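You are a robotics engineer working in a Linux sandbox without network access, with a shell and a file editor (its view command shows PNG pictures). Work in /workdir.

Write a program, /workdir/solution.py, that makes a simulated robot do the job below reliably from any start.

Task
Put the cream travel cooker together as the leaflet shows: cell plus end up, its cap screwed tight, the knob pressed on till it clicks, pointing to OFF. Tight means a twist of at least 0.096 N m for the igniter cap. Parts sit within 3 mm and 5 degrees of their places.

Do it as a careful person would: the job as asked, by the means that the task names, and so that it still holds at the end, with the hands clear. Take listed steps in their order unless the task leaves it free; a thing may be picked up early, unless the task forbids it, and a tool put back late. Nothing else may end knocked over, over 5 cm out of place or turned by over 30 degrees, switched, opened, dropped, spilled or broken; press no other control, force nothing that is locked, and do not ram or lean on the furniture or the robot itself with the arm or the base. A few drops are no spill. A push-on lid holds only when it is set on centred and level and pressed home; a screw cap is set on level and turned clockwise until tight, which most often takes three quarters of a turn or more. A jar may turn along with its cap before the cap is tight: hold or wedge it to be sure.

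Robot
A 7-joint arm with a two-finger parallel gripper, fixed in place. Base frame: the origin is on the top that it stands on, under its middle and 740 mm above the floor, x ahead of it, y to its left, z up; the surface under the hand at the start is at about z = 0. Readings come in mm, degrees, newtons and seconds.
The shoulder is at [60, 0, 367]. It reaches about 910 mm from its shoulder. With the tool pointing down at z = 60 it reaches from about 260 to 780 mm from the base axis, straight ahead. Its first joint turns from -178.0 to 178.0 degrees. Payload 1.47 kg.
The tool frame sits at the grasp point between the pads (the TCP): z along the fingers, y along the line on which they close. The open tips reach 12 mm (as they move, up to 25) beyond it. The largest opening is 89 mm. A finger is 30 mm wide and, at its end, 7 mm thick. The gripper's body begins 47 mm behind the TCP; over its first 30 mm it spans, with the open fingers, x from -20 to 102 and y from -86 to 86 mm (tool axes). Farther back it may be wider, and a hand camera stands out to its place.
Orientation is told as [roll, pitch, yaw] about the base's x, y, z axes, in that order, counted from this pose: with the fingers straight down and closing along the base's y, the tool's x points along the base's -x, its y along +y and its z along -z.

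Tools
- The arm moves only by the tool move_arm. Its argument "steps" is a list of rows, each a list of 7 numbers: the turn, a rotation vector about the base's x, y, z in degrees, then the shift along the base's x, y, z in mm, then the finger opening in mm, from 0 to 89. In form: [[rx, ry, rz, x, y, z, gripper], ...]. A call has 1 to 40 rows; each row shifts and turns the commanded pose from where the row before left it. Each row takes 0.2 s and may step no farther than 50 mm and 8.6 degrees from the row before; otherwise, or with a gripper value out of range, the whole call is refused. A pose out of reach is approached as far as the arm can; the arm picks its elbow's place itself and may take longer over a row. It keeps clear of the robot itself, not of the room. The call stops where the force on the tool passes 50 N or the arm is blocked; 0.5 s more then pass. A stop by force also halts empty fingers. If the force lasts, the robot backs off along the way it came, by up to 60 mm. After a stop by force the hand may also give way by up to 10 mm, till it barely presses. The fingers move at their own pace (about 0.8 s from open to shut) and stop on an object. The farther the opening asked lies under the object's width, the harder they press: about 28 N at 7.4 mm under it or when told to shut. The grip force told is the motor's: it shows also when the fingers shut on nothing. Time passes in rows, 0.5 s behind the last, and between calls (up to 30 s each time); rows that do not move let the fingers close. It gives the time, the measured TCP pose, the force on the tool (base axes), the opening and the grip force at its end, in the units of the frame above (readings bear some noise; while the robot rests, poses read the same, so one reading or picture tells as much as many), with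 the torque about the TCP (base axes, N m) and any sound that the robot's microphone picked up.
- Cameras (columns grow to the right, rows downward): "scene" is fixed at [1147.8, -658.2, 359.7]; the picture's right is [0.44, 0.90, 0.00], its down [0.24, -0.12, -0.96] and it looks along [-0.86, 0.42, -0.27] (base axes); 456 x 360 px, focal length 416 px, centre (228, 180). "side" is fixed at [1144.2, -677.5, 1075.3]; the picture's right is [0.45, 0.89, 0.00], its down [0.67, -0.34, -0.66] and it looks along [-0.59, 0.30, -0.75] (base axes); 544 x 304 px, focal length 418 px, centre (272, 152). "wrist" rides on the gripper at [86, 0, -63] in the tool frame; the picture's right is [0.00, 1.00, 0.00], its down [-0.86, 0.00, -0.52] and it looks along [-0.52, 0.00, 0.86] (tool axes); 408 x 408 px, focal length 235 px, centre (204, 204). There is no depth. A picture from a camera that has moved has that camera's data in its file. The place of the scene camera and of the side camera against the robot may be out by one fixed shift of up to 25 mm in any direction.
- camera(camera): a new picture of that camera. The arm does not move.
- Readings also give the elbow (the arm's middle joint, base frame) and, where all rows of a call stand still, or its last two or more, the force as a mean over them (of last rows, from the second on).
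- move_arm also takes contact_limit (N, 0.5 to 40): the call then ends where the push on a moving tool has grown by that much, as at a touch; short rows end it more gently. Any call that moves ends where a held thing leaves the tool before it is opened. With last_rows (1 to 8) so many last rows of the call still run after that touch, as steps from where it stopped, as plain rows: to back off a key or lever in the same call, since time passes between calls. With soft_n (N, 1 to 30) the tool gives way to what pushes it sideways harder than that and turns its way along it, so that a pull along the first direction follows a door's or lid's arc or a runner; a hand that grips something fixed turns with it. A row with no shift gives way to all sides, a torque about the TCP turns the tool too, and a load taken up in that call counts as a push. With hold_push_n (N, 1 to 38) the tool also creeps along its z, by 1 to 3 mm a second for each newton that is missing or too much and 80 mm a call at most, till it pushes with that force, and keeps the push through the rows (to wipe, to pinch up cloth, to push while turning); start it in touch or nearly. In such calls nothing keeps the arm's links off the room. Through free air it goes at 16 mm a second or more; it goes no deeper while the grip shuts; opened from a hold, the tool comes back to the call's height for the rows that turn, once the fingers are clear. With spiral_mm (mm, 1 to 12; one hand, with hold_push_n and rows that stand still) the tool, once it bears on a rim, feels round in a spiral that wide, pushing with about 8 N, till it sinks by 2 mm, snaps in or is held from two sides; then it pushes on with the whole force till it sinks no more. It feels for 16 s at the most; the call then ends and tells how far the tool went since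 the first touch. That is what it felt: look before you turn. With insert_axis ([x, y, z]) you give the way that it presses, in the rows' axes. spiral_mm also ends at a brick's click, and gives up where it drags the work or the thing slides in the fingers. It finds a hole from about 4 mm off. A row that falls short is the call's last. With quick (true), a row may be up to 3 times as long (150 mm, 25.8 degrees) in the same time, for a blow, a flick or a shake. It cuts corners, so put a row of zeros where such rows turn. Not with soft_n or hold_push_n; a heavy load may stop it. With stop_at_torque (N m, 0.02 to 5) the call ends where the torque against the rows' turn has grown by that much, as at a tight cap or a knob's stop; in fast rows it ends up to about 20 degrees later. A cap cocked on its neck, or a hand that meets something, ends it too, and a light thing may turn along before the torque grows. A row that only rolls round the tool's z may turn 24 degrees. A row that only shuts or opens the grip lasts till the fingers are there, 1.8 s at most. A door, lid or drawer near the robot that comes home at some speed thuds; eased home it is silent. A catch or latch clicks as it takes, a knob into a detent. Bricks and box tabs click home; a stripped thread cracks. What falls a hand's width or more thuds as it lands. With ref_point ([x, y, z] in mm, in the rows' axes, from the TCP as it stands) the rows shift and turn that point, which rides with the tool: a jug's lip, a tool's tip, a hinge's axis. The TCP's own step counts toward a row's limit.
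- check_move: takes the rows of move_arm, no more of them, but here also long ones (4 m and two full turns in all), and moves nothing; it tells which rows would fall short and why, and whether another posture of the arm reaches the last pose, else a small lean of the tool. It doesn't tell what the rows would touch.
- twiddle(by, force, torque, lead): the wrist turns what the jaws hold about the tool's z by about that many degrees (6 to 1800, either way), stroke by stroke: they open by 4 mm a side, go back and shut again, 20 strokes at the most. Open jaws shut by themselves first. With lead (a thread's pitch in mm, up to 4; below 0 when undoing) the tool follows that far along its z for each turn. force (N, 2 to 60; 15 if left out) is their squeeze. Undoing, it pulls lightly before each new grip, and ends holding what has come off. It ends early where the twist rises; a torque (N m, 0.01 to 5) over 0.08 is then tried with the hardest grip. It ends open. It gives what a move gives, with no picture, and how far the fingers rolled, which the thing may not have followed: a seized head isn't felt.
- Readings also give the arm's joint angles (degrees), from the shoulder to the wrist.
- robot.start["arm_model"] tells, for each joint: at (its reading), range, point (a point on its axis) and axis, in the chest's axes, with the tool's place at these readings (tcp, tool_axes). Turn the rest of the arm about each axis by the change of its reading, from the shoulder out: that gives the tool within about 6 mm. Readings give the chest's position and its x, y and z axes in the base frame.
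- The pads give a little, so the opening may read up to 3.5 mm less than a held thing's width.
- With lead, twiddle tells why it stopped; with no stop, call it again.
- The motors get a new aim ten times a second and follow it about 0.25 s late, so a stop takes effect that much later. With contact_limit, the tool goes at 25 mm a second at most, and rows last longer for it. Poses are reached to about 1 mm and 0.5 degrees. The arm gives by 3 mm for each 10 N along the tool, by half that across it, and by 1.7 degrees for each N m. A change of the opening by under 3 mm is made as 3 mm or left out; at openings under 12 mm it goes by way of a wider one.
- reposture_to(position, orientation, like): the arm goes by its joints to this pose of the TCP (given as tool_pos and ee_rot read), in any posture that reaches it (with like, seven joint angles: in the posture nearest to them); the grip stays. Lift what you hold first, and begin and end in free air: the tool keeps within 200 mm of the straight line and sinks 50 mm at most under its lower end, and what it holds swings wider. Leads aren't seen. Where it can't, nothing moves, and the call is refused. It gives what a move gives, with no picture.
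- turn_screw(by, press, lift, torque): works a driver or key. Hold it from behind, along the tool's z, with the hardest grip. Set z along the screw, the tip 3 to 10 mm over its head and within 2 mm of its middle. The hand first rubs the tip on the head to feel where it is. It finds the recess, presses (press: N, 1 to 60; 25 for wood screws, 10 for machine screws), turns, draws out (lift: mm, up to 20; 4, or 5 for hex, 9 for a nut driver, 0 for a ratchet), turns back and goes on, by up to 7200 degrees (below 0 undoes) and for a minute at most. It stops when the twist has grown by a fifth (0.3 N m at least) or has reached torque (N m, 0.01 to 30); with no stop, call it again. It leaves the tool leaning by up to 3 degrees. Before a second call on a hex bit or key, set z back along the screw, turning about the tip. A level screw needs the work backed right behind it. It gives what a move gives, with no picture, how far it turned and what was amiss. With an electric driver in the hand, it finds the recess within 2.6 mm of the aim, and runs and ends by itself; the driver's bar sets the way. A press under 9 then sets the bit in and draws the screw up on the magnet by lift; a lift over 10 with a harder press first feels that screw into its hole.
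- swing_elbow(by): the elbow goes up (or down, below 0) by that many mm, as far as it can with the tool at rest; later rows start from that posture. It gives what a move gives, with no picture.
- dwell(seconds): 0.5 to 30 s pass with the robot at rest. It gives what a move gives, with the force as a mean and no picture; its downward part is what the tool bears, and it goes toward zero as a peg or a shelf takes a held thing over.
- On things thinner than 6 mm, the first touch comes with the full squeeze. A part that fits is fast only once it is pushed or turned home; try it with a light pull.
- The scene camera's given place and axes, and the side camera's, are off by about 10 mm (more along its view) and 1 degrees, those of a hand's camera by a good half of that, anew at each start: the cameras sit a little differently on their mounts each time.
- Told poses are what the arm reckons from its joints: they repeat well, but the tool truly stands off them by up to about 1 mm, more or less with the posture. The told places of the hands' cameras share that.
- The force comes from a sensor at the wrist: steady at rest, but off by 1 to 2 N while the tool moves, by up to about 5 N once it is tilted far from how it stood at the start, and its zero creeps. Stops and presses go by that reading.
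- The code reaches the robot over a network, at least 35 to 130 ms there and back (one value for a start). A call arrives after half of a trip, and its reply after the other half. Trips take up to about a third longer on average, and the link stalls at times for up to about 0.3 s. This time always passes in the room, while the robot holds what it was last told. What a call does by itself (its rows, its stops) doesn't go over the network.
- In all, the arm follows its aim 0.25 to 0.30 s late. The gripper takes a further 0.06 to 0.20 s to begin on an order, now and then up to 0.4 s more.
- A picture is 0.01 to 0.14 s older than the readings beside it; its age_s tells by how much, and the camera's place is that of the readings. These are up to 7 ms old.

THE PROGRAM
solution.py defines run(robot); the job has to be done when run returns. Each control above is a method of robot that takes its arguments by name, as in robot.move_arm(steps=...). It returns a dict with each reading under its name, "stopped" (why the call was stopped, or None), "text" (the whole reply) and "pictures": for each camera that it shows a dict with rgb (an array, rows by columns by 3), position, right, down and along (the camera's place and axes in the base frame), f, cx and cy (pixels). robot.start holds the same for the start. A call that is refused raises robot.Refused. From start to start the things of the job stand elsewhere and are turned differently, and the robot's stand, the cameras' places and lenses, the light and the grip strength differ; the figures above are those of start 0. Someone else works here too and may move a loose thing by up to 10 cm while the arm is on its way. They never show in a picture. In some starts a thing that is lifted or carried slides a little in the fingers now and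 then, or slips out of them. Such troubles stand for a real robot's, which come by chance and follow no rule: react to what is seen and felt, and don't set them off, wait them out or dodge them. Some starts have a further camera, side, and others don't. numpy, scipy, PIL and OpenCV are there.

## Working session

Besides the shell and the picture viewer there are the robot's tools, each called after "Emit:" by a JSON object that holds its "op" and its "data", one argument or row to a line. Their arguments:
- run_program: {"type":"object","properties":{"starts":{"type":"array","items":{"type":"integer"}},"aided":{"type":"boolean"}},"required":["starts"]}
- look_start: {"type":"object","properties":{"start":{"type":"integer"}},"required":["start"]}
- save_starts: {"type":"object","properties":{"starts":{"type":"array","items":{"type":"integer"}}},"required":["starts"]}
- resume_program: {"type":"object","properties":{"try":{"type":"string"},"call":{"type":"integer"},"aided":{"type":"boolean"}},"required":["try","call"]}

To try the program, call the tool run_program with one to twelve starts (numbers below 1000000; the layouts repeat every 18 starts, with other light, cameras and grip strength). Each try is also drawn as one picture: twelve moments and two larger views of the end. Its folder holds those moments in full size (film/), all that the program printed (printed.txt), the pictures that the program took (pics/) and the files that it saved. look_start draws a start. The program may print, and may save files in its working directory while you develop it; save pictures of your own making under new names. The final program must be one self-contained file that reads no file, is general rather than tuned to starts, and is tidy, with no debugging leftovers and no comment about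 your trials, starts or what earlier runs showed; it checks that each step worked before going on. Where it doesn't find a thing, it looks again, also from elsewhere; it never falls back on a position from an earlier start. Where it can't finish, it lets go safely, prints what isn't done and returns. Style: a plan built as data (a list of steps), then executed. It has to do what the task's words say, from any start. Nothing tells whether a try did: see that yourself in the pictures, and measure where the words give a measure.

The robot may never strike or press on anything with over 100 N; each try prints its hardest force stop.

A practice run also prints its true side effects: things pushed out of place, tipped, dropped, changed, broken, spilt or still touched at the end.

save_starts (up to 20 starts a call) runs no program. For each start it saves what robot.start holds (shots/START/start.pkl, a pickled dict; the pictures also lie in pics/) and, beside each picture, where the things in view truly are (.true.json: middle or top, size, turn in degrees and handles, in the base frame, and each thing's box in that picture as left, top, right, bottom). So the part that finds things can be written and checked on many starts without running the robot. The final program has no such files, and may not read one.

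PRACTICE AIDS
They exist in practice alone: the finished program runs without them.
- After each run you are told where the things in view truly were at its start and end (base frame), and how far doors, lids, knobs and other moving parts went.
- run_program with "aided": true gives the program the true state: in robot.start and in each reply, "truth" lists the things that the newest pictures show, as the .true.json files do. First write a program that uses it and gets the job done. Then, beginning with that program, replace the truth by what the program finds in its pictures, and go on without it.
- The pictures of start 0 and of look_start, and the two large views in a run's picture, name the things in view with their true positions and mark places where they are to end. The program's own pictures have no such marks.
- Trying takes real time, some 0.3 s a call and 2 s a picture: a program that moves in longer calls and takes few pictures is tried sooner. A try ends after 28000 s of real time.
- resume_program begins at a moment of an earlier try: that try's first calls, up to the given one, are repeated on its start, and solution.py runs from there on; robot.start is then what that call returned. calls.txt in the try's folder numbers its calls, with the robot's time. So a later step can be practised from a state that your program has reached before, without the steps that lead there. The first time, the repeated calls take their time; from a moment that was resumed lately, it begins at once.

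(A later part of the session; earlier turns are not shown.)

Emit:
{"op": "run_program", "data": {
  "starts": [52,40,43,51,53,24,38,41,46,50,36,37],
  "aided": true
}}

```text
start 52: the program crashed; ended at 600 s after 253 calls; force stops 2, the hardest at 66 N; side effects: none; picture: runs/020_start52/film.png
truly, at the start (base frame, mm): cream travel cooker middle [606.0, -89.0, 42.0], turned 137.0 degrees; steel spill bowl middle [354.0, 13.0, 21.0], turned 136.0 degrees; grey burner middle [256.0, 76.0, 27.0], turned 136.0 degrees; brass flame crown middle [317.0, 136.0, 14.0], turned 136.0 degrees; black trivet middle [820.0, -291.0, 35.0], turned 153.0 degrees; igniter cell middle [467.0, 75.0, 33.0], turned 136.0 degrees; igniter cap middle [399.0, 108.0, 16.0], turned 103.0 degrees; red gas knob middle [369.0, 180.0, 15.0], turned -174.0 degrees; cooker leaflet middle [467.0, -411.0, 133.0], turned 121.0 degrees; cell holder middle [467.0, 75.0, 15.0], turned 136.0 degrees; second draining tray middle [359.0, 75.0, 6.0], turned 136.0 degrees
truly, at the end (base frame, mm): cream travel cooker middle [606.0, -89.0, 42.0], turned 137.0 degrees; steel spill bowl middle [638.0, -102.0, 71.0], turned 125.0 degrees; grey burner middle [638.0, -103.0, 77.0], turned 64.0 degrees; brass flame crown middle [639.0, -104.0, 103.0], turned 139.0 degrees; black trivet middle [640.0, -103.0, 101.0], turned 137.0 degrees; igniter cell middle [467.0, 75.0, 33.0], turned 148.0 degrees; igniter cap middle [399.0, 108.0, 16.0], turned 103.0 degrees; red gas knob middle [369.0, 180.0, 15.0], turned -174.0 degrees; cooker leaflet middle [488.0, -429.0, 133.0], turned 121.0 degrees; cell holder middle [467.0, 76.0, 15.0], turned 136.0 degrees; second draining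 tray middle [359.0, 75.0, 6.0], turned 136.0 degrees; first draining tray middle [820.0, -291.0, 6.0], turned 141.0 degrees
put the cell in, plus end up: PRACTICE DROP
put the cell in, plus end up: stopped in row 4: the force on the tool passed its limit at 66 N (the readings are from after the stop); the commanded pose is now the measured one
put the cell in, plus end up: stopped in row 4: the force on the tool passed its limit at 63 N (the readings are from after the stop); the commanded pose is now the measured one
Traceback (most recent call last):
  File "solution.py", line 1592, in run
    try: _run(_Spy(robot))
         ~~~~^^^^^^^^^^^^^
  File "solution.py", line 1548, in run
    if carry_out(job, step):
       ~~~~~~~~~^^^^^^^^^^^
  File "solution.py", line 1534, in carry_out
    action(job, *step.arguments)
    ~~~~~~^^^^^^^^^^^^^^^^^^^^^^
  File "solution.py", line 1184, in locate
    pose, likeness = self.examine(part, point)
                     ~~~~~~~~~~~~^^^^^^^^^^^^^
  File "solution.py", line 1166, in examine
    views = [self.view_of(point * [1, 1, 0], roll) for roll in (-80, 80, 0)][::-1]
             ~~~~~~~~~~~~^^^^^^^^^^^^^^^^^^^^^^^^^
  File "solution.py", line 1086, in view_of
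    self.travel(min(options, key=lambda option: option[0] + self.arm.strain(option[1])
    ~~~~~~~~~~~^^^^^^^^^^^^^^^^^^^^^^^^^^^^^^^^^^^^^^^^^^^^^^^^^^^^^^^^^^^^^^^^^^^^^^^
  File "solution.py", line 1070, in travel
    arm.move(ends[1])
    ~~~~~~~~^^^^^^^^^
  File "solution.py", line 822, in move
    stopped = self.go(target, pace)
  File "solution.py", line 811, in go
    stopped = self.send(rows + [STILL] * 2, **options)
  File "solution.py", line 784, in send
    if self.call("move_arm", steps=rows[first:first + 40], **options)["stopped"]:
       ~~~~~~~~~^^^^^^^^^^^^^^^^^^^^^^^^^^^^^^^^^^^^^^^^^^^^^^^^^^^^^
  File "solution.py", line 774, in call
    self.reading = getattr(self.robot, control)(**arguments)
                   ~~~~~~~~~~~~~~~~~~~~~~~~~~~~^^^^^^^^^^^^^
  File "solution.py", line 1576, in f
    if _time.time() - s._t0 > 2400: raise TimeoutError('practice limit')
                                    ^^^^^^^^^^^^^^^^^^^^^^^^^^^^^^^^^^^^
TimeoutError: practice limit

start 40: the program ran to its end; ended at 750 s after 361 calls; force stops 0; side effects: none; picture: runs/020_start40/film.png
truly, at the start (base frame, mm): cream travel cooker middle [568.0, -104.0, 42.0], turned 141.0 degrees; steel spill bowl middle [355.0, 24.0, 21.0], turned 138.0 degrees; grey burner middle [243.0, 103.0, 27.0], turned 158.0 degrees; brass flame crown middle [314.0, 146.0, 14.0], turned 138.0 degrees; black trivet middle [806.0, -319.0, 35.0], turned 130.0 degrees; igniter cell middle [465.0, 89.0, 33.0], turned 138.0 degrees; igniter cap middle [446.0, 149.0, 16.0], turned -85.0 degrees; red gas knob middle [386.0, 121.0, 15.0], turned 51.0 degrees; cell holder middle [465.0, 89.0, 15.0], turned 138.0 degrees; second draining tray middle [357.0, 86.0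, 6.0], turned 138.0 degrees; cooker leaflet middle [364.0, -341.0, 133.0], turned 131.0 degrees
truly, at the end (base frame, mm): cream travel cooker middle [568.0, -104.0, 42.0], turned 140.0 degrees; steel spill bowl middle [600.0, -116.0, 71.0], turned 114.0 degrees; grey burner middle [601.0, -117.0, 77.0], turned 118.0 degrees; brass flame crown middle [602.0, -117.0, 103.0], turned 159.0 degrees; black trivet middle [601.0, -118.0, 101.0], turned 140.0 degrees; igniter cell middle [466.0, -77.0, 65.0], turned 105.0 degrees; igniter cap middle [466.0, -77.0, 82.0], turned -167.0 degrees; red gas knob middle [538.0, 10.0, 83.0], turned 139.0 degrees; cell holder middle [465.0, 93.0, 15.0], turned 138.0 degrees; cooker leaflet middle [364.0, -341.0, 133.0], turned 131.0 degrees; first draining tray middle [806.0, -319.0, 6.0], turned 118.0 degrees; second draining tray middle [357.0, 87.0, 6.0], turned 138.0 degrees
set the flame crown on top: the crown did not come up with the hand
put the cell in, plus end up: PRACTICE DROP
press the knob on, pointing to OFF: the knob is not where it was
The cooker is put together.

start 43: the program crashed; ended at 700 s after 288 calls; force stops 0; side effects: none; picture: runs/020_start43/film.png
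truly, at the start (base frame, mm): cream travel cooker middle [328.0, -419.0, 42.0], turned 91.0 degrees; steel spill bowl middle [279.0, -180.0, 21.0], turned 94.0 degrees; grey burner middle [249.0, -67.0, 27.0], turned 94.0 degrees; brass flame crown middle [334.0, -64.0, 14.0], turned 94.0 degrees; black trivet middle [298.0, -728.0, 35.0], turned 118.0 degrees; igniter cell middle [404.0, -209.0, 33.0], turned 94.0 degrees; igniter cap middle [406.0, -136.0, 16.0], turned -7.0 degrees; red gas knob middle [405.0, -43.0, 15.0], turned -124.0 degrees; cooker leaflet middle [1.0, -546.0, 133.0], turned 82.0 degrees
truly, at the end (base frame, mm): cream travel cooker middle [427.0, -428.0, 42.0], turned 95.0 degrees; steel spill bowl middle [442.0, -459.0, 71.0], turned 84.0 degrees; grey burner middle [442.0, -461.0, 77.0], turned 6.0 degrees; brass flame crown middle [441.0, -461.0, 103.0], turned -21.0 degrees; black trivet middle [441.0, -460.0, 101.0], turned 96.0 degrees; igniter cell middle [367.0, -224.0, 11.0], turned -161.0 degrees; igniter cap middle [406.0, -136.0, 16.0], turned -7.0 degrees; red gas knob middle [405.0, -43.0, 15.0], turned -124.0 degrees; cell holder middle [409.0, -200.0, 15.0], turned 92.0 degrees; second draining tray middle [324.0, -137.0, 6.0], turned 94.0 degrees
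find the cooker: the views of the cooker do not agree
put the cell in, plus end up: PRACTICE DROP
Traceback (most recent call last):
  File "solution.py", line 1592, in run
    try: _run(_Spy(robot))
         ~~~~^^^^^^^^^^^^^
  File "solution.py", line 1548, in run
    if carry_out(job, step):
       ~~~~~~~~~^^^^^^^^^^^
  File "solution.py", line 1534, in carry_out
    action(job, *step.arguments)
    ~~~~~~^^^^^^^^^^^^^^^^^^^^^^
  File "solution.py", line 1184, in locate
    pose, likeness = self.examine(part, point)
                     ~~~~~~~~~~~~^^^^^^^^^^^^^
  File "solution.py", line 1166, in examine
    views = [self.view_of(point * [1, 1, 0], roll) for roll in (-80, 80, 0)][::-1]
             ~~~~~~~~~~~~^^^^^^^^^^^^^^^^^^^^^^^^^
  File "solution.py", line 1086, in view_of
    self.travel(min(options, key=lambda option: option[0] + self.arm.strain(option[1])
    ~~~~~~~~~~~^^^^^^^^^^^^^^^^^^^^^^^^^^^^^^^^^^^^^^^^^^^^^^^^^^^^^^^^^^^^^^^^^^^^^^^
  File "solution.py", line 1070, in travel
    arm.move(ends[1])
    ~~~~~~~~^^^^^^^^^
  File "solution.py", line 822, in move
    stopped = self.go(target, pace)
  File "solution.py", line 811, in go
    stopped = self.send(rows + [STILL] * 2, **options)
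  File "solution.py", line 784, in send
    if self.call("move_arm", steps=rows[first:first + 40], **options)["stopped"]:
       ~~~~~~~~~^^^^^^^^^^^^^^^^^^^^^^^^^^^^^^^^^^^^^^^^^^^^^^^^^^^^^
  File "solution.py", line 774, in call
    self.reading = getattr(self.robot, control)(**arguments)
                   ~~~~~~~~~~~~~~~~~~~~~~~~~~~~^^^^^^^^^^^^^
  File "solution.py", line 1576, in f
    if _time.time() - s._t0 > 2400: raise TimeoutError('practice limit')
                                    ^^^^^^^^^^^^^^^^^^^^^^^^^^^^^^^^^^^^
TimeoutError: practice limit

start 51: the program crashed; ended at 951 s after 410 calls; force stops 0; side effects: st knob is still touched; picture: runs/020_start51/film.png
truly, at the start (base frame, mm): cream travel cooker middle [389.0, -287.0, 42.0], turned -83.0 degrees; steel spill bowl middle [267.0, -33.0, 21.0], turned 91.0 degrees; grey burner middle [231.0, 97.0, 27.0], turned -1.0 degrees; brass flame crown middle [328.0, 80.0, 14.0], turned 91.0 degrees; black trivet middle [302.0, -599.0, 35.0], turned 102.0 degrees; igniter cell middle [391.0, -68.0, 33.0], turned 91.0 degrees; igniter cap middle [379.0, 7.0, 16.0], turned -115.0 degrees; red gas knob middle [396.0, 75.0, 15.0], turned 141.0 degrees; cell holder middle [391.0, -68.0, 15.0], turned 91.0 degrees; second draining tray middle [315.0, 8.0, 6.0], turned 91.0 degrees
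truly, at the end (base frame, mm): cream travel cooker middle [389.0, -287.0, 42.0], turned -83.0 degrees; steel spill bowl middle [375.0, -255.0, 71.0], turned 143.0 degrees; grey burner middle [374.0, -256.0, 77.0], turned -55.0 degrees; brass flame crown middle [375.0, -256.0, 103.0], turned 100.0 degrees; black trivet middle [375.0, -256.0, 101.0], turned 99.0 degrees; igniter cell middle [445.0, -377.0, 65.0], turned 59.0 degrees; igniter cap middle [444.0, -377.0, 82.0], turned -153.0 degrees; red gas knob middle [332.0, -391.0, 84.0], turned -82.0 degrees; first draining tray middle [301.0, -600.0, 6.0], turned 90.0 degrees; cooker leaflet middle [3.0, -363.0, 133.0], turned 88.0 degrees; cell holder middle [391.0, -68.0, 15.0], turned 91.0 degrees; second draining tray middle [315.0, 8.0, 6.0], turned 91.0 degrees
set the burner on the jet: stopped in row 6: the held thing left the tool; the commanded pose is now the measured one
screw the cap on tight: PRACTICE DROP
press the knob on, pointing to OFF: PRACTICE DROP
Traceback (most recent call last):
  File "solution.py", line 1592, in run
    try: _run(_Spy(robot))
         ~~~~^^^^^^^^^^^^^
  File "solution.py", line 1548, in run
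    if carry_out(job, step):
       ~~~~~~~~~^^^^^^^^^^^
  File "solution.py", line 1534, in carry_out
    action(job, *step.arguments)
    ~~~~~~^^^^^^^^^^^^^^^^^^^^^^
  File "solution.py", line 1451, in press
    arm.nudge(np.r_[np.clip(arm.force[:2] / 6, -1.5, 1.5), -1.5])
    ~~~~~~~~~^^^^^^^^^^^^^^^^^^^^^^^^^^^^^^^^^^^^^^^^^^^^^^^^^^^^
  File "solution.py", line 836, in nudge
    self.send([np.r_[0, 0, 0, step], STILL, STILL])
    ~~~~~~~~~^^^^^^^^^^^^^^^^^^^^^^^^^^^^^^^^^^^^^^
  File "solution.py", line 784, in send
    if self.call("move_arm", steps=rows[first:first + 40], **options)["stopped"]:
       ~~~~~~~~~^^^^^^^^^^^^^^^^^^^^^^^^^^^^^^^^^^^^^^^^^^^^^^^^^^^^^
  File "solution.py", line 774, in call
    self.reading = getattr(self.robot, control)(**arguments)
                   ~~~~~~~~~~~~~~~~~~~~~~~~~~~~^^^^^^^^^^^^^
  File "solution.py", line 1576, in f
    if _time.time() - s._t0 > 2400: raise TimeoutError('practice limit')
                                    ^^^^^^^^^^^^^^^^^^^^^^^^^^^^^^^^^^^^
TimeoutError: practice limit

start 53: the program ran to its end; ended at 771 s after 372 calls; force stops 0; side effects: none; picture: runs/020_start53/film.png
truly, at the start (base frame, mm): cream travel cooker middle [336.0, -280.0, 42.0], turned 87.0 degrees; steel spill bowl middle [272.0, -32.0, 21.0], turned 85.0 degrees; grey burner middle [260.0, 84.0, 27.0], turned 85.0 degrees; brass flame crown middle [344.0, 75.0, 14.0], turned 85.0 degrees; black trivet middle [365.0, -585.0, 35.0], turned 121.0 degrees; igniter cell middle [392.0, -80.0, 33.0], turned 85.0 degrees; igniter cap middle [397.0, -14.0, 16.0], turned 85.0 degrees; red gas knob middle [411.0, 62.0, 15.0], turned 135.0 degrees; cell holder middle [392.0, -80.0, 15.0], turned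 85.0 degrees; second draining tray middle [323.0, 4.0, 6.0], turned 85.0 degrees
truly, at the end (base frame, mm): cream travel cooker middle [336.0, -280.0, 42.0], turned 87.0 degrees; steel spill bowl middle [346.0, -313.0, 71.0], turned 139.0 degrees; grey burner middle [346.0, -314.0, 77.0], turned 32.0 degrees; brass flame crown middle [346.0, -314.0, 103.0], turned -74.0 degrees; black trivet middle [346.0, -314.0, 101.0], turned 177.0 degrees; igniter cell middle [297.0, -182.0, 65.0], turned 56.0 degrees; igniter cap middle [297.0, -182.0, 82.0], turned 59.0 degrees; red gas knob middle [426.0, -101.0, 19.0], turned -28.0 degrees; cell holder middle [389.0, -79.0, 15.0], turned 86.0 degrees; second draining tray middle [323.0, 4.0, 6.0], turned 85.0 degrees
set the burner on the jet: PRACTICE DROP
set the flame crown on top: stopped in row 6: the held thing left the tool; the commanded pose is now the measured one
press the knob on, pointing to OFF: PRACTICE DROP
press the knob on, pointing to OFF: the fingers met something on their way in
press the knob on, pointing to OFF: the fingers met something on their way in
press the knob on, pointing to OFF: the fingers met something on their way in
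press the knob on, pointing to OFF: the fingers met something on their way in
press the knob on, pointing to OFF: the fingers met something on their way in
press the knob on, pointing to OFF: the fingers met something on their way in
Not done: press the knob on, pointing to OFF; take the hand away

start 24: the program crashed; ended at 1083 s after 374 calls; force stops 0; side effects: none; picture: runs/020_start24/film.png
truly, at the start (base frame, mm): cream travel cooker middle [311.0, -275.0, 42.0], turned 88.0 degrees; steel spill bowl middle [266.0, -26.0, 21.0], turned 86.0 degrees; grey burner middle [253.0, 91.0, 27.0], turned 86.0 degrees; brass flame crown middle [334.0, 96.0, 14.0], turned -103.0 degrees; black trivet middle [322.0, -605.0, 35.0], turned 102.0 degrees; igniter cell middle [386.0, -72.0, 33.0], turned 86.0 degrees; igniter cap middle [412.0, 10.0, 16.0], turned 15.0 degrees; red gas knob middle [424.0, 95.0, 15.0], turned 157.0 degrees; cooker leaflet middle [28.0, -394.0, 133.0], turned 86.0 degrees; cell holder middle [386.0, -72.0, 15.0], turned 86.0 degrees
truly, at the end (base frame, mm): cream travel cooker middle [253.0, -332.0, 42.0], turned 88.0 degrees; steel spill bowl middle [262.0, -366.0, 71.0], turned -50.0 degrees; grey burner middle [263.0, -366.0, 77.0], turned -7.0 degrees; brass flame crown middle [268.0, -23.0, 33.0], turned 128.0 degrees; black trivet middle [322.0, -605.0, 35.0], turned 102.0 degrees; igniter cell middle [386.0, -72.0, 33.0], turned 86.0 degrees; igniter cap middle [412.0, 10.0, 16.0], turned 15.0 degrees; red gas knob middle [424.0, 95.0, 15.0], turned 157.0 degrees; first draining tray middle [322.0, -605.0, 6.0], turned 90.0 degrees; cooker leaflet middle [14.0, -390.0, 133.0], turned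 89.0 degrees; letter r block middle [156.0, -805.0, 13.0], turned 4.0 degrees; letter p block middle [218.0, -833.0, 13.0], turned 82.0 degrees; letter s block middle [94.0, -833.0, 13.0], turned 102.0 degrees; letter i block middle [32.0, -805.0, 13.0], turned 173.0 degrees; letter a block middle [156.0, -865.0, 13.0], turned -12.0 degrees
find the cooker: the views of the cooker do not agree
set the flame crown on top: PRACTICE DROP
set the flame crown on top: a pose was out of reach
Traceback (most recent call last):
  File "solution.py", line 1592, in run
    try: _run(_Spy(robot))
         ~~~~^^^^^^^^^^^^^
  File "solution.py", line 1548, in run
    if carry_out(job, step):
       ~~~~~~~~~^^^^^^^^^^^
  File "solution.py", line 1534, in carry_out
    action(job, *step.arguments)
    ~~~~~~^^^^^^^^^^^^^^^^^^^^^^
  File "solution.py", line 1184, in locate
    pose, likeness = self.examine(part, point)
                     ~~~~~~~~~~~~^^^^^^^^^^^^^
  File "solution.py", line 1166, in examine
    views = [self.view_of(point * [1, 1, 0], roll) for roll in (-80, 80, 0)][::-1]
             ~~~~~~~~~~~~^^^^^^^^^^^^^^^^^^^^^^^^^
  File "solution.py", line 1086, in view_of
    self.travel(min(options, key=lambda option: option[0] + self.arm.strain(option[1])
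    ~~~~~~~~~~~^^^^^^^^^^^^^^^^^^^^^^^^^^^^^^^^^^^^^^^^^^^^^^^^^^^^^^^^^^^^^^^^^^^^^^^
  File "solution.py", line 1071, in travel
    arm.square_elbow()
    ~~~~~~~~~~~~~~~~^^
  File "solution.py", line 869, in square_elbow
    self.call("swing_elbow", by=300)
    ~~~~~~~~~^^^^^^^^^^^^^^^^^^^^^^^
  File "solution.py", line 774, in call
    self.reading = getattr(self.robot, control)(**arguments)
                   ~~~~~~~~~~~~~~~~~~~~~~~~~~~~^^^^^^^^^^^^^
  File "solution.py", line 1576, in f
    if _time.time() - s._t0 > 2400: raise TimeoutError('practice limit')
                                    ^^^^^^^^^^^^^^^^^^^^^^^^^^^^^^^^^^^^
TimeoutError: practice limit

start 38: the program ran to its end; ended at 869 s after 418 calls; force stops 0; side effects: none; picture: runs/020_start38/film.png
truly, at the start (base frame, mm): cream travel cooker middle [380.0, -388.0, 42.0], turned -170.0 degrees; steel spill bowl middle [274.0, -142.0, 21.0], turned 93.0 degrees; grey burner middle [246.0, -28.0, 27.0], turned 93.0 degrees; brass flame crown middle [331.0, -26.0, 14.0], turned 93.0 degrees; black trivet middle [354.0, -701.0, 35.0], turned 106.0 degrees; igniter cell middle [399.0, -173.0, 33.0], turned 93.0 degrees; igniter cap middle [395.0, -107.0, 16.0], turned 93.0 degrees; red gas knob middle [399.0, -30.0, 15.0], turned 143.0 degrees; cell holder middle [399.0, -173.0, 15.0], turned 93.0 degrees; second draining tray middle [320.0, -99.0, 6.0], turned 93.0 degrees
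truly, at the end (base frame, mm): cream travel cooker middle [380.0, -388.0, 42.0], turned -170.0 degrees; steel spill bowl middle [411.0, -371.0, 71.0], turned 107.0 degrees; grey burner middle [411.0, -372.0, 77.0], turned -143.0 degrees; brass flame crown middle [411.0, -372.0, 103.0], turned 104.0 degrees; black trivet middle [409.0, -372.0, 101.0], turned -170.0 degrees; igniter cell middle [294.0, -448.0, 65.0], turned 110.0 degrees; igniter cap middle [293.0, -449.0, 82.0], turned 50.0 degrees; red gas knob middle [273.0, -337.0, 83.0], turned -171.0 degrees; cell holder middle [427.0, -190.0, 15.0], turned 114.0 degrees; first draining tray middle [354.0, -701.0, 6.0], turned 94.0 degrees; cooker leaflet middle [46.0, -485.0, 133.0], turned 90.0 degrees; second draining tray middle [320.0, -99.0, 6.0], turned 93.0 degrees
set the burner on the jet: PRACTICE DROP
set the burner on the jet: stopped in row 6: the held thing left the tool; the commanded pose is now the measured one
set the burner on the jet: the fingers met something on their way in
set the burner on the jet: the fingers met something on their way in
set the flame crown on top: the fingers met something on their way in
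put the cell in, plus end up: the cell has moved
The cooker is put together.

start 41: the program ran to its end; ended at 670 s after 341 calls; force stops 0; side effects: none; picture: runs/020_start41/film.png
truly, at the start (base frame, mm): cream travel cooker middle [580.0, -105.0, 42.0], turned 130.0 degrees; steel spill bowl middle [326.0, 3.0, 21.0], turned 134.0 degrees; grey burner middle [230.0, 70.0, 27.0], turned 134.0 degrees; brass flame crown middle [293.0, 127.0, 14.0], turned 134.0 degrees; black trivet middle [775.0, -363.0, 35.0], turned 158.0 degrees; igniter cell middle [440.0, 62.0, 33.0], turned 134.0 degrees; igniter cap middle [406.0, 130.0, 16.0], turned -61.0 degrees; red gas knob middle [346.0, 170.0, 15.0], turned -176.0 degrees; cell holder middle [440.0, 62.0, 15.0], turned 134.0 degrees; second draining tray middle [332.0, 65.0, 6.0], turned 134.0 degrees
truly, at the end (base frame, mm): cream travel cooker middle [580.0, -105.0, 42.0], turned 130.0 degrees; steel spill bowl middle [610.0, -123.0, 71.0], turned 143.0 degrees; grey burner middle [610.0, -124.0, 77.0], turned 99.0 degrees; brass flame crown middle [610.0, -124.0, 103.0], turned 144.0 degrees; black trivet middle [610.0, -123.0, 101.0], turned -140.0 degrees; igniter cell middle [484.0, -60.0, 65.0], turned 131.0 degrees; igniter cap middle [485.0, -60.0, 82.0], turned -59.0 degrees; red gas knob middle [572.0, 12.0, 83.0], turned 131.0 degrees; cell holder middle [440.0, 62.0, 15.0], turned 134.0 degrees; cooker leaflet middle [329.0, -280.0, 133.0], turned 134.0 degrees; first draining tray middle [775.0, -363.0, 6.0], turned 146.0 degrees; second draining tray middle [332.0, 65.0, 6.0], turned 134.0 degrees
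set the trivet on the deck: PRACTICE DROP
screw the cap on tight: PRACTICE DROP
The cooker is put together.

start 46: the program ran to its end; ended at 598 s after 317 calls; force stops 0; side effects: none; picture: runs/020_start46/film.png
truly, at the start (base frame, mm): cream travel cooker middle [324.0, -397.0, 42.0], turned 94.0 degrees; steel spill bowl middle [273.0, -155.0, 21.0], turned 91.0 degrees; grey burner middle [225.0, -38.0, 27.0], turned 91.0 degrees; brass flame crown middle [334.0, -42.0, 14.0], turned 91.0 degrees; black trivet middle [301.0, -699.0, 35.0], turned 108.0 degrees; igniter cell middle [397.0, -190.0, 33.0], turned 91.0 degrees; igniter cap middle [418.0, -111.0, 16.0], turned -138.0 degrees; red gas knob middle [416.0, -41.0, 15.0], turned 96.0 degrees; cooker leaflet middle [3.0, -350.0, 133.0], turned 76.0 degrees; cell holder middle [397.0, -190.0, 15.0], turned 91.0 degrees
truly, at the end (base frame, mm): cream travel cooker middle [324.0, -397.0, 42.0], turned 94.0 degrees; steel spill bowl middle [337.0, -428.0, 71.0], turned 78.0 degrees; grey burner middle [337.0, -429.0, 77.0], turned 51.0 degrees; brass flame crown middle [338.0, -429.0, 103.0], turned 125.0 degrees; black trivet middle [337.0, -429.0, 101.0], turned -176.0 degrees; igniter cell middle [274.0, -304.0, 65.0], turned 54.0 degrees; igniter cap middle [274.0, -304.0, 82.0], turned 167.0 degrees; red gas knob middle [386.0, -296.0, 83.0], turned 94.0 degrees; cell holder middle [397.0, -190.0, 15.0], turned 91.0 degrees; first draining tray middle [301.0, -698.0, 6.0], turned 96.0 degrees; cooker leaflet middle [3.0, -350.0, 133.0], turned 76.0 degrees; second draining tray middle [320.0, -114.0, 6.0], turned 91.0 degrees
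set the spill bowl into the well: the bowl has moved
set the spill bowl into the well: PRACTICE DROP
The cooker is put together.

start 50: the program ran to its end; ended at 664 s after 343 calls; force stops 0; side effects: none; picture: runs/020_start50/film.png
truly, at the start (base frame, mm): cream travel cooker middle [318.0, -372.0, 42.0], turned 7.0 degrees; steel spill bowl middle [565.0, -263.0, 21.0], turned 4.0 degrees; grey burner middle [678.0, -234.0, 27.0], turned 4.0 degrees; brass flame crown middle [680.0, -319.0, 14.0], turned 4.0 degrees; black trivet middle [3.0, -332.0, 35.0], turned 3.0 degrees; igniter cell middle [534.0, -388.0, 33.0], turned 4.0 degrees; igniter cap middle [600.0, -384.0, 16.0], turned 4.0 degrees; red gas knob middle [677.0, -387.0, 15.0], turned 54.0 degrees; cooker leaflet middle [434.0, -48.0, 133.0], turned -1.0 degrees; second draining tray middle [607.0, -308.0, 6.0], turned 4.0 degrees; cell holder middle [534.0, -388.0, 15.0], turned 4.0 degrees
truly, at the end (base frame, mm): cream travel cooker middle [318.0, -372.0, 42.0], turned 7.0 degrees; steel spill bowl middle [286.0, -388.0, 71.0], turned -34.0 degrees; grey burner middle [287.0, -388.0, 77.0], turned -67.0 degrees; brass flame crown middle [287.0, -388.0, 103.0], turned -19.0 degrees; black trivet middle [287.0, -389.0, 101.0], turned 96.0 degrees; igniter cell middle [408.0, -318.0, 65.0], turned 21.0 degrees; igniter cap middle [408.0, -317.0, 82.0], turned -1.0 degrees; red gas knob middle [421.0, -429.0, 83.0], turned 7.0 degrees; cell holder middle [534.0, -388.0, 15.0], turned 4.0 degrees; second draining tray middle [607.0, -308.0, 6.0], turned 4.0 degrees; cooker leaflet middle [434.0, -48.0, 133.0], turned -1.0 degrees; first draining tray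 middle [3.0, -332.0, 6.0], turned -9.0 degrees
set the burner on the jet: PRACTICE DROP
The cooker is put together.

start 36: the program ran to its end; ended at 526 s after 270 calls; force stops 0; side effects: none; picture: runs/020_start36/film.png
truly, at the start (base frame, mm): cream travel cooker middle [316.0, -312.0, 42.0], turned -7.0 degrees; steel spill bowl middle [561.0, -279.0, 21.0], turned 1.0 degrees; grey burner middle [697.0, -256.0, 27.0], turned -130.0 degrees; brass flame crown middle [674.0, -341.0, 14.0], turned 1.0 degrees; black trivet middle [8.0, -337.0, 35.0], turned 27.0 degrees; igniter cell middle [524.0, -402.0, 33.0], turned 1.0 degrees; igniter cap middle [606.0, -416.0, 16.0], turned 91.0 degrees; red gas knob middle [667.0, -409.0, 15.0], turned 51.0 degrees; cooker leaflet middle [493.0, 10.0, 133.0], turned 14.0 degrees; second draining tray middle [602.0, -326.0, 6.0], turned 1.0 degrees; cell holder middle [524.0, -402.0, 15.0], turned 1.0 degrees
truly, at the end (base frame, mm): cream travel cooker middle [316.0, -312.0, 42.0], turned -7.0 degrees; steel spill bowl middle [283.0, -319.0, 71.0], turned -22.0 degrees; grey burner middle [283.0, -319.0, 77.0], turned -167.0 degrees; brass flame crown middle [282.0, -320.0, 103.0], turned -7.0 degrees; black trivet middle [282.0, -319.0, 101.0], turned 82.0 degrees; igniter cell middle [472.0, -326.0, 15.0], turned 36.0 degrees; igniter cap middle [605.0, -416.0, 16.0], turned 90.0 degrees; red gas knob middle [666.0, -409.0, 15.0], turned 50.0 degrees; cell holder middle [523.0, -402.0, 15.0], turned 0.0 degrees; second draining tray middle [601.0, -326.0, 6.0], turned 0.0 degrees; cooker leaflet middle [493.0, 10.0, 133.0], turned 14.0 degrees
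set the spill bowl into the well: the bowl has moved
put the cell in, plus end up: PRACTICE DROP
put the cell in, plus end up: the fingers met something on their way in
put the cell in, plus end up: the fingers met something on their way in
put the cell in, plus end up: the fingers met something on their way in
put the cell in, plus end up: the fingers met something on their way in
put the cell in, plus end up: the fingers met something on their way in
put the cell in, plus end up: the fingers met something on their way in
Not done: put the cell in, plus end up; screw the cap on tight; press the knob on, pointing to OFF; take the hand away

start 37: the program crashed; ended at 981 s after 318 calls; force stops 0; side effects: pressed on wally- with the arm or base; picture: runs/020_start37/film.png
truly, at the start (base frame, mm): cream travel cooker middle [581.0, -112.0, 42.0], turned 35.0 degrees; steel spill bowl middle [366.0, 17.0, 21.0], turned 145.0 degrees; grey burner middle [259.0, 66.0, 27.0], turned 145.0 degrees; brass flame crown middle [311.0, 133.0, 14.0], turned 145.0 degrees; black trivet middle [801.0, -305.0, 35.0], turned 157.0 degrees; igniter cell middle [468.0, 96.0, 33.0], turned 145.0 degrees; igniter cap middle [414.0, 134.0, 16.0], turned 145.0 degrees; red gas knob middle [379.0, 180.0, 15.0], turned -40.0 degrees; cell holder middle [468.0, 96.0, 15.0], turned 145.0 degrees; second draining tray middle [361.0, 80.0, 6.0], turned 145.0 degrees
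truly, at the end (base frame, mm): cream travel cooker middle [581.0, -112.0, 42.0], turned 35.0 degrees; steel spill bowl middle [561.0, -139.0, 71.0], turned 119.0 degrees; grey burner middle [561.0, -140.0, 77.0], turned 105.0 degrees; brass flame crown middle [406.0, 113.0, 33.0], turned 130.0 degrees; black trivet middle [801.0, -305.0, 35.0], turned 157.0 degrees; igniter cell middle [468.0, 96.0, 33.0], turned 145.0 degrees; igniter cap middle [310.0, 119.0, 19.0], turned 145.0 degrees; red gas knob middle [373.0, 187.0, 15.0], turned -42.0 degrees; cell holder middle [468.0, 96.0, 15.0], turned 145.0 degrees; second draining tray middle [361.0, 80.0, 6.0], turned 145.0 degrees
the flame crown on top: PRACTICE DROP
set the flame crown on top: stopped in row 6: the arm was blocked (forearm on something outside); the commanded pose is now the measured one
set the flame crown on top: stopped in row 6: the arm was blocked (forearm on something outside); the commanded pose is now the measured one
set the flame crown on top: stopped in row 6: the arm was blocked (forearm on something outside); the commanded pose is now the measured one
Traceback (most recent call last):
  File "solution.py", line 1592, in run
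    try: _run(_Spy(robot))
         ~~~~^^^^^^^^^^^^^
  File "solution.py", line 1548, in run
    if carry_out(job, step):
       ~~~~~~~~~^^^^^^^^^^^
  File "solution.py", line 1534, in carry_out
    action(job, *step.arguments)
    ~~~~~~^^^^^^^^^^^^^^^^^^^^^^
  File "solution.py", line 1184, in locate
    pose, likeness = self.examine(part, point)
                     ~~~~~~~~~~~~^^^^^^^^^^^^^
  File "solution.py", line 1166, in examine
    views = [self.view_of(point * [1, 1, 0], roll) for roll in (-80, 80, 0)][::-1]
             ~~~~~~~~~~~~^^^^^^^^^^^^^^^^^^^^^^^^^
  File "solution.py", line 1086, in view_of
    self.travel(min(options, key=lambda option: option[0] + self.arm.strain(option[1])
    ~~~~~~~~~~~^^^^^^^^^^^^^^^^^^^^^^^^^^^^^^^^^^^^^^^^^^^^^^^^^^^^^^^^^^^^^^^^^^^^^^^
  File "solution.py", line 1070, in travel
    arm.move(ends[1])
    ~~~~~~~~^^^^^^^^^
  File "solution.py", line 822, in move
    stopped = self.go(target, pace)
  File "solution.py", line 811, in go
    stopped = self.send(rows + [STILL] * 2, **options)
  File "solution.py", line 784, in send
    if self.call("move_arm", steps=rows[first:first + 40], **options)["stopped"]:
       ~~~~~~~~~^^^^^^^^^^^^^^^^^^^^^^^^^^^^^^^^^^^^^^^^^^^^^^^^^^^^^
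  File "solution.py", line 774, in call
    self.reading = getattr(self.robot, control)(**arguments)
                   ~~~~~~~~~~~~~~~~~~~~~~~~~~~~^^^^^^^^^^^^^
  File "solution.py", line 1576, in f
    if _time.time() - s._t0 > 2400: raise TimeoutError('practice limit')
                                    ^^^^^^^^^^^^^^^^^^^^^^^^^^^^^^^^^^^^
TimeoutError: practice limit
```

```bash
cd /workdir && ls && ls dev && wc -l dev/*.py
```

```text
dev
pics
runs
shots
solution.py
start0
build.sh
cal10.npy
debug.py
dims.py
drops.py
gather.py
judge.py
lib0.py
mont.py
off.py
p1_geom.py
p2_shapes.py
p3_vision.py
p4_arm.py
p5_parts.py
p6_job.py
rough.py
scan.py
x1.py
    41 dev/debug.py
    70 dev/dims.py
    24 dev/drops.py
    22 dev/gather.py
    11 dev/judge.py
    51 dev/lib0.py
    10 dev/mont.py
    63 dev/off.py
   247 dev/p1_geom.py
    86 dev/p2_shapes.py
   347 dev/p3_vision.py
   196 dev/p4_arm.py
   154 dev/p5_parts.py
   523 dev/p6_job.py
    24 dev/rough.py
    25 dev/scan.py
    40 dev/x1.py
  1934 total
```

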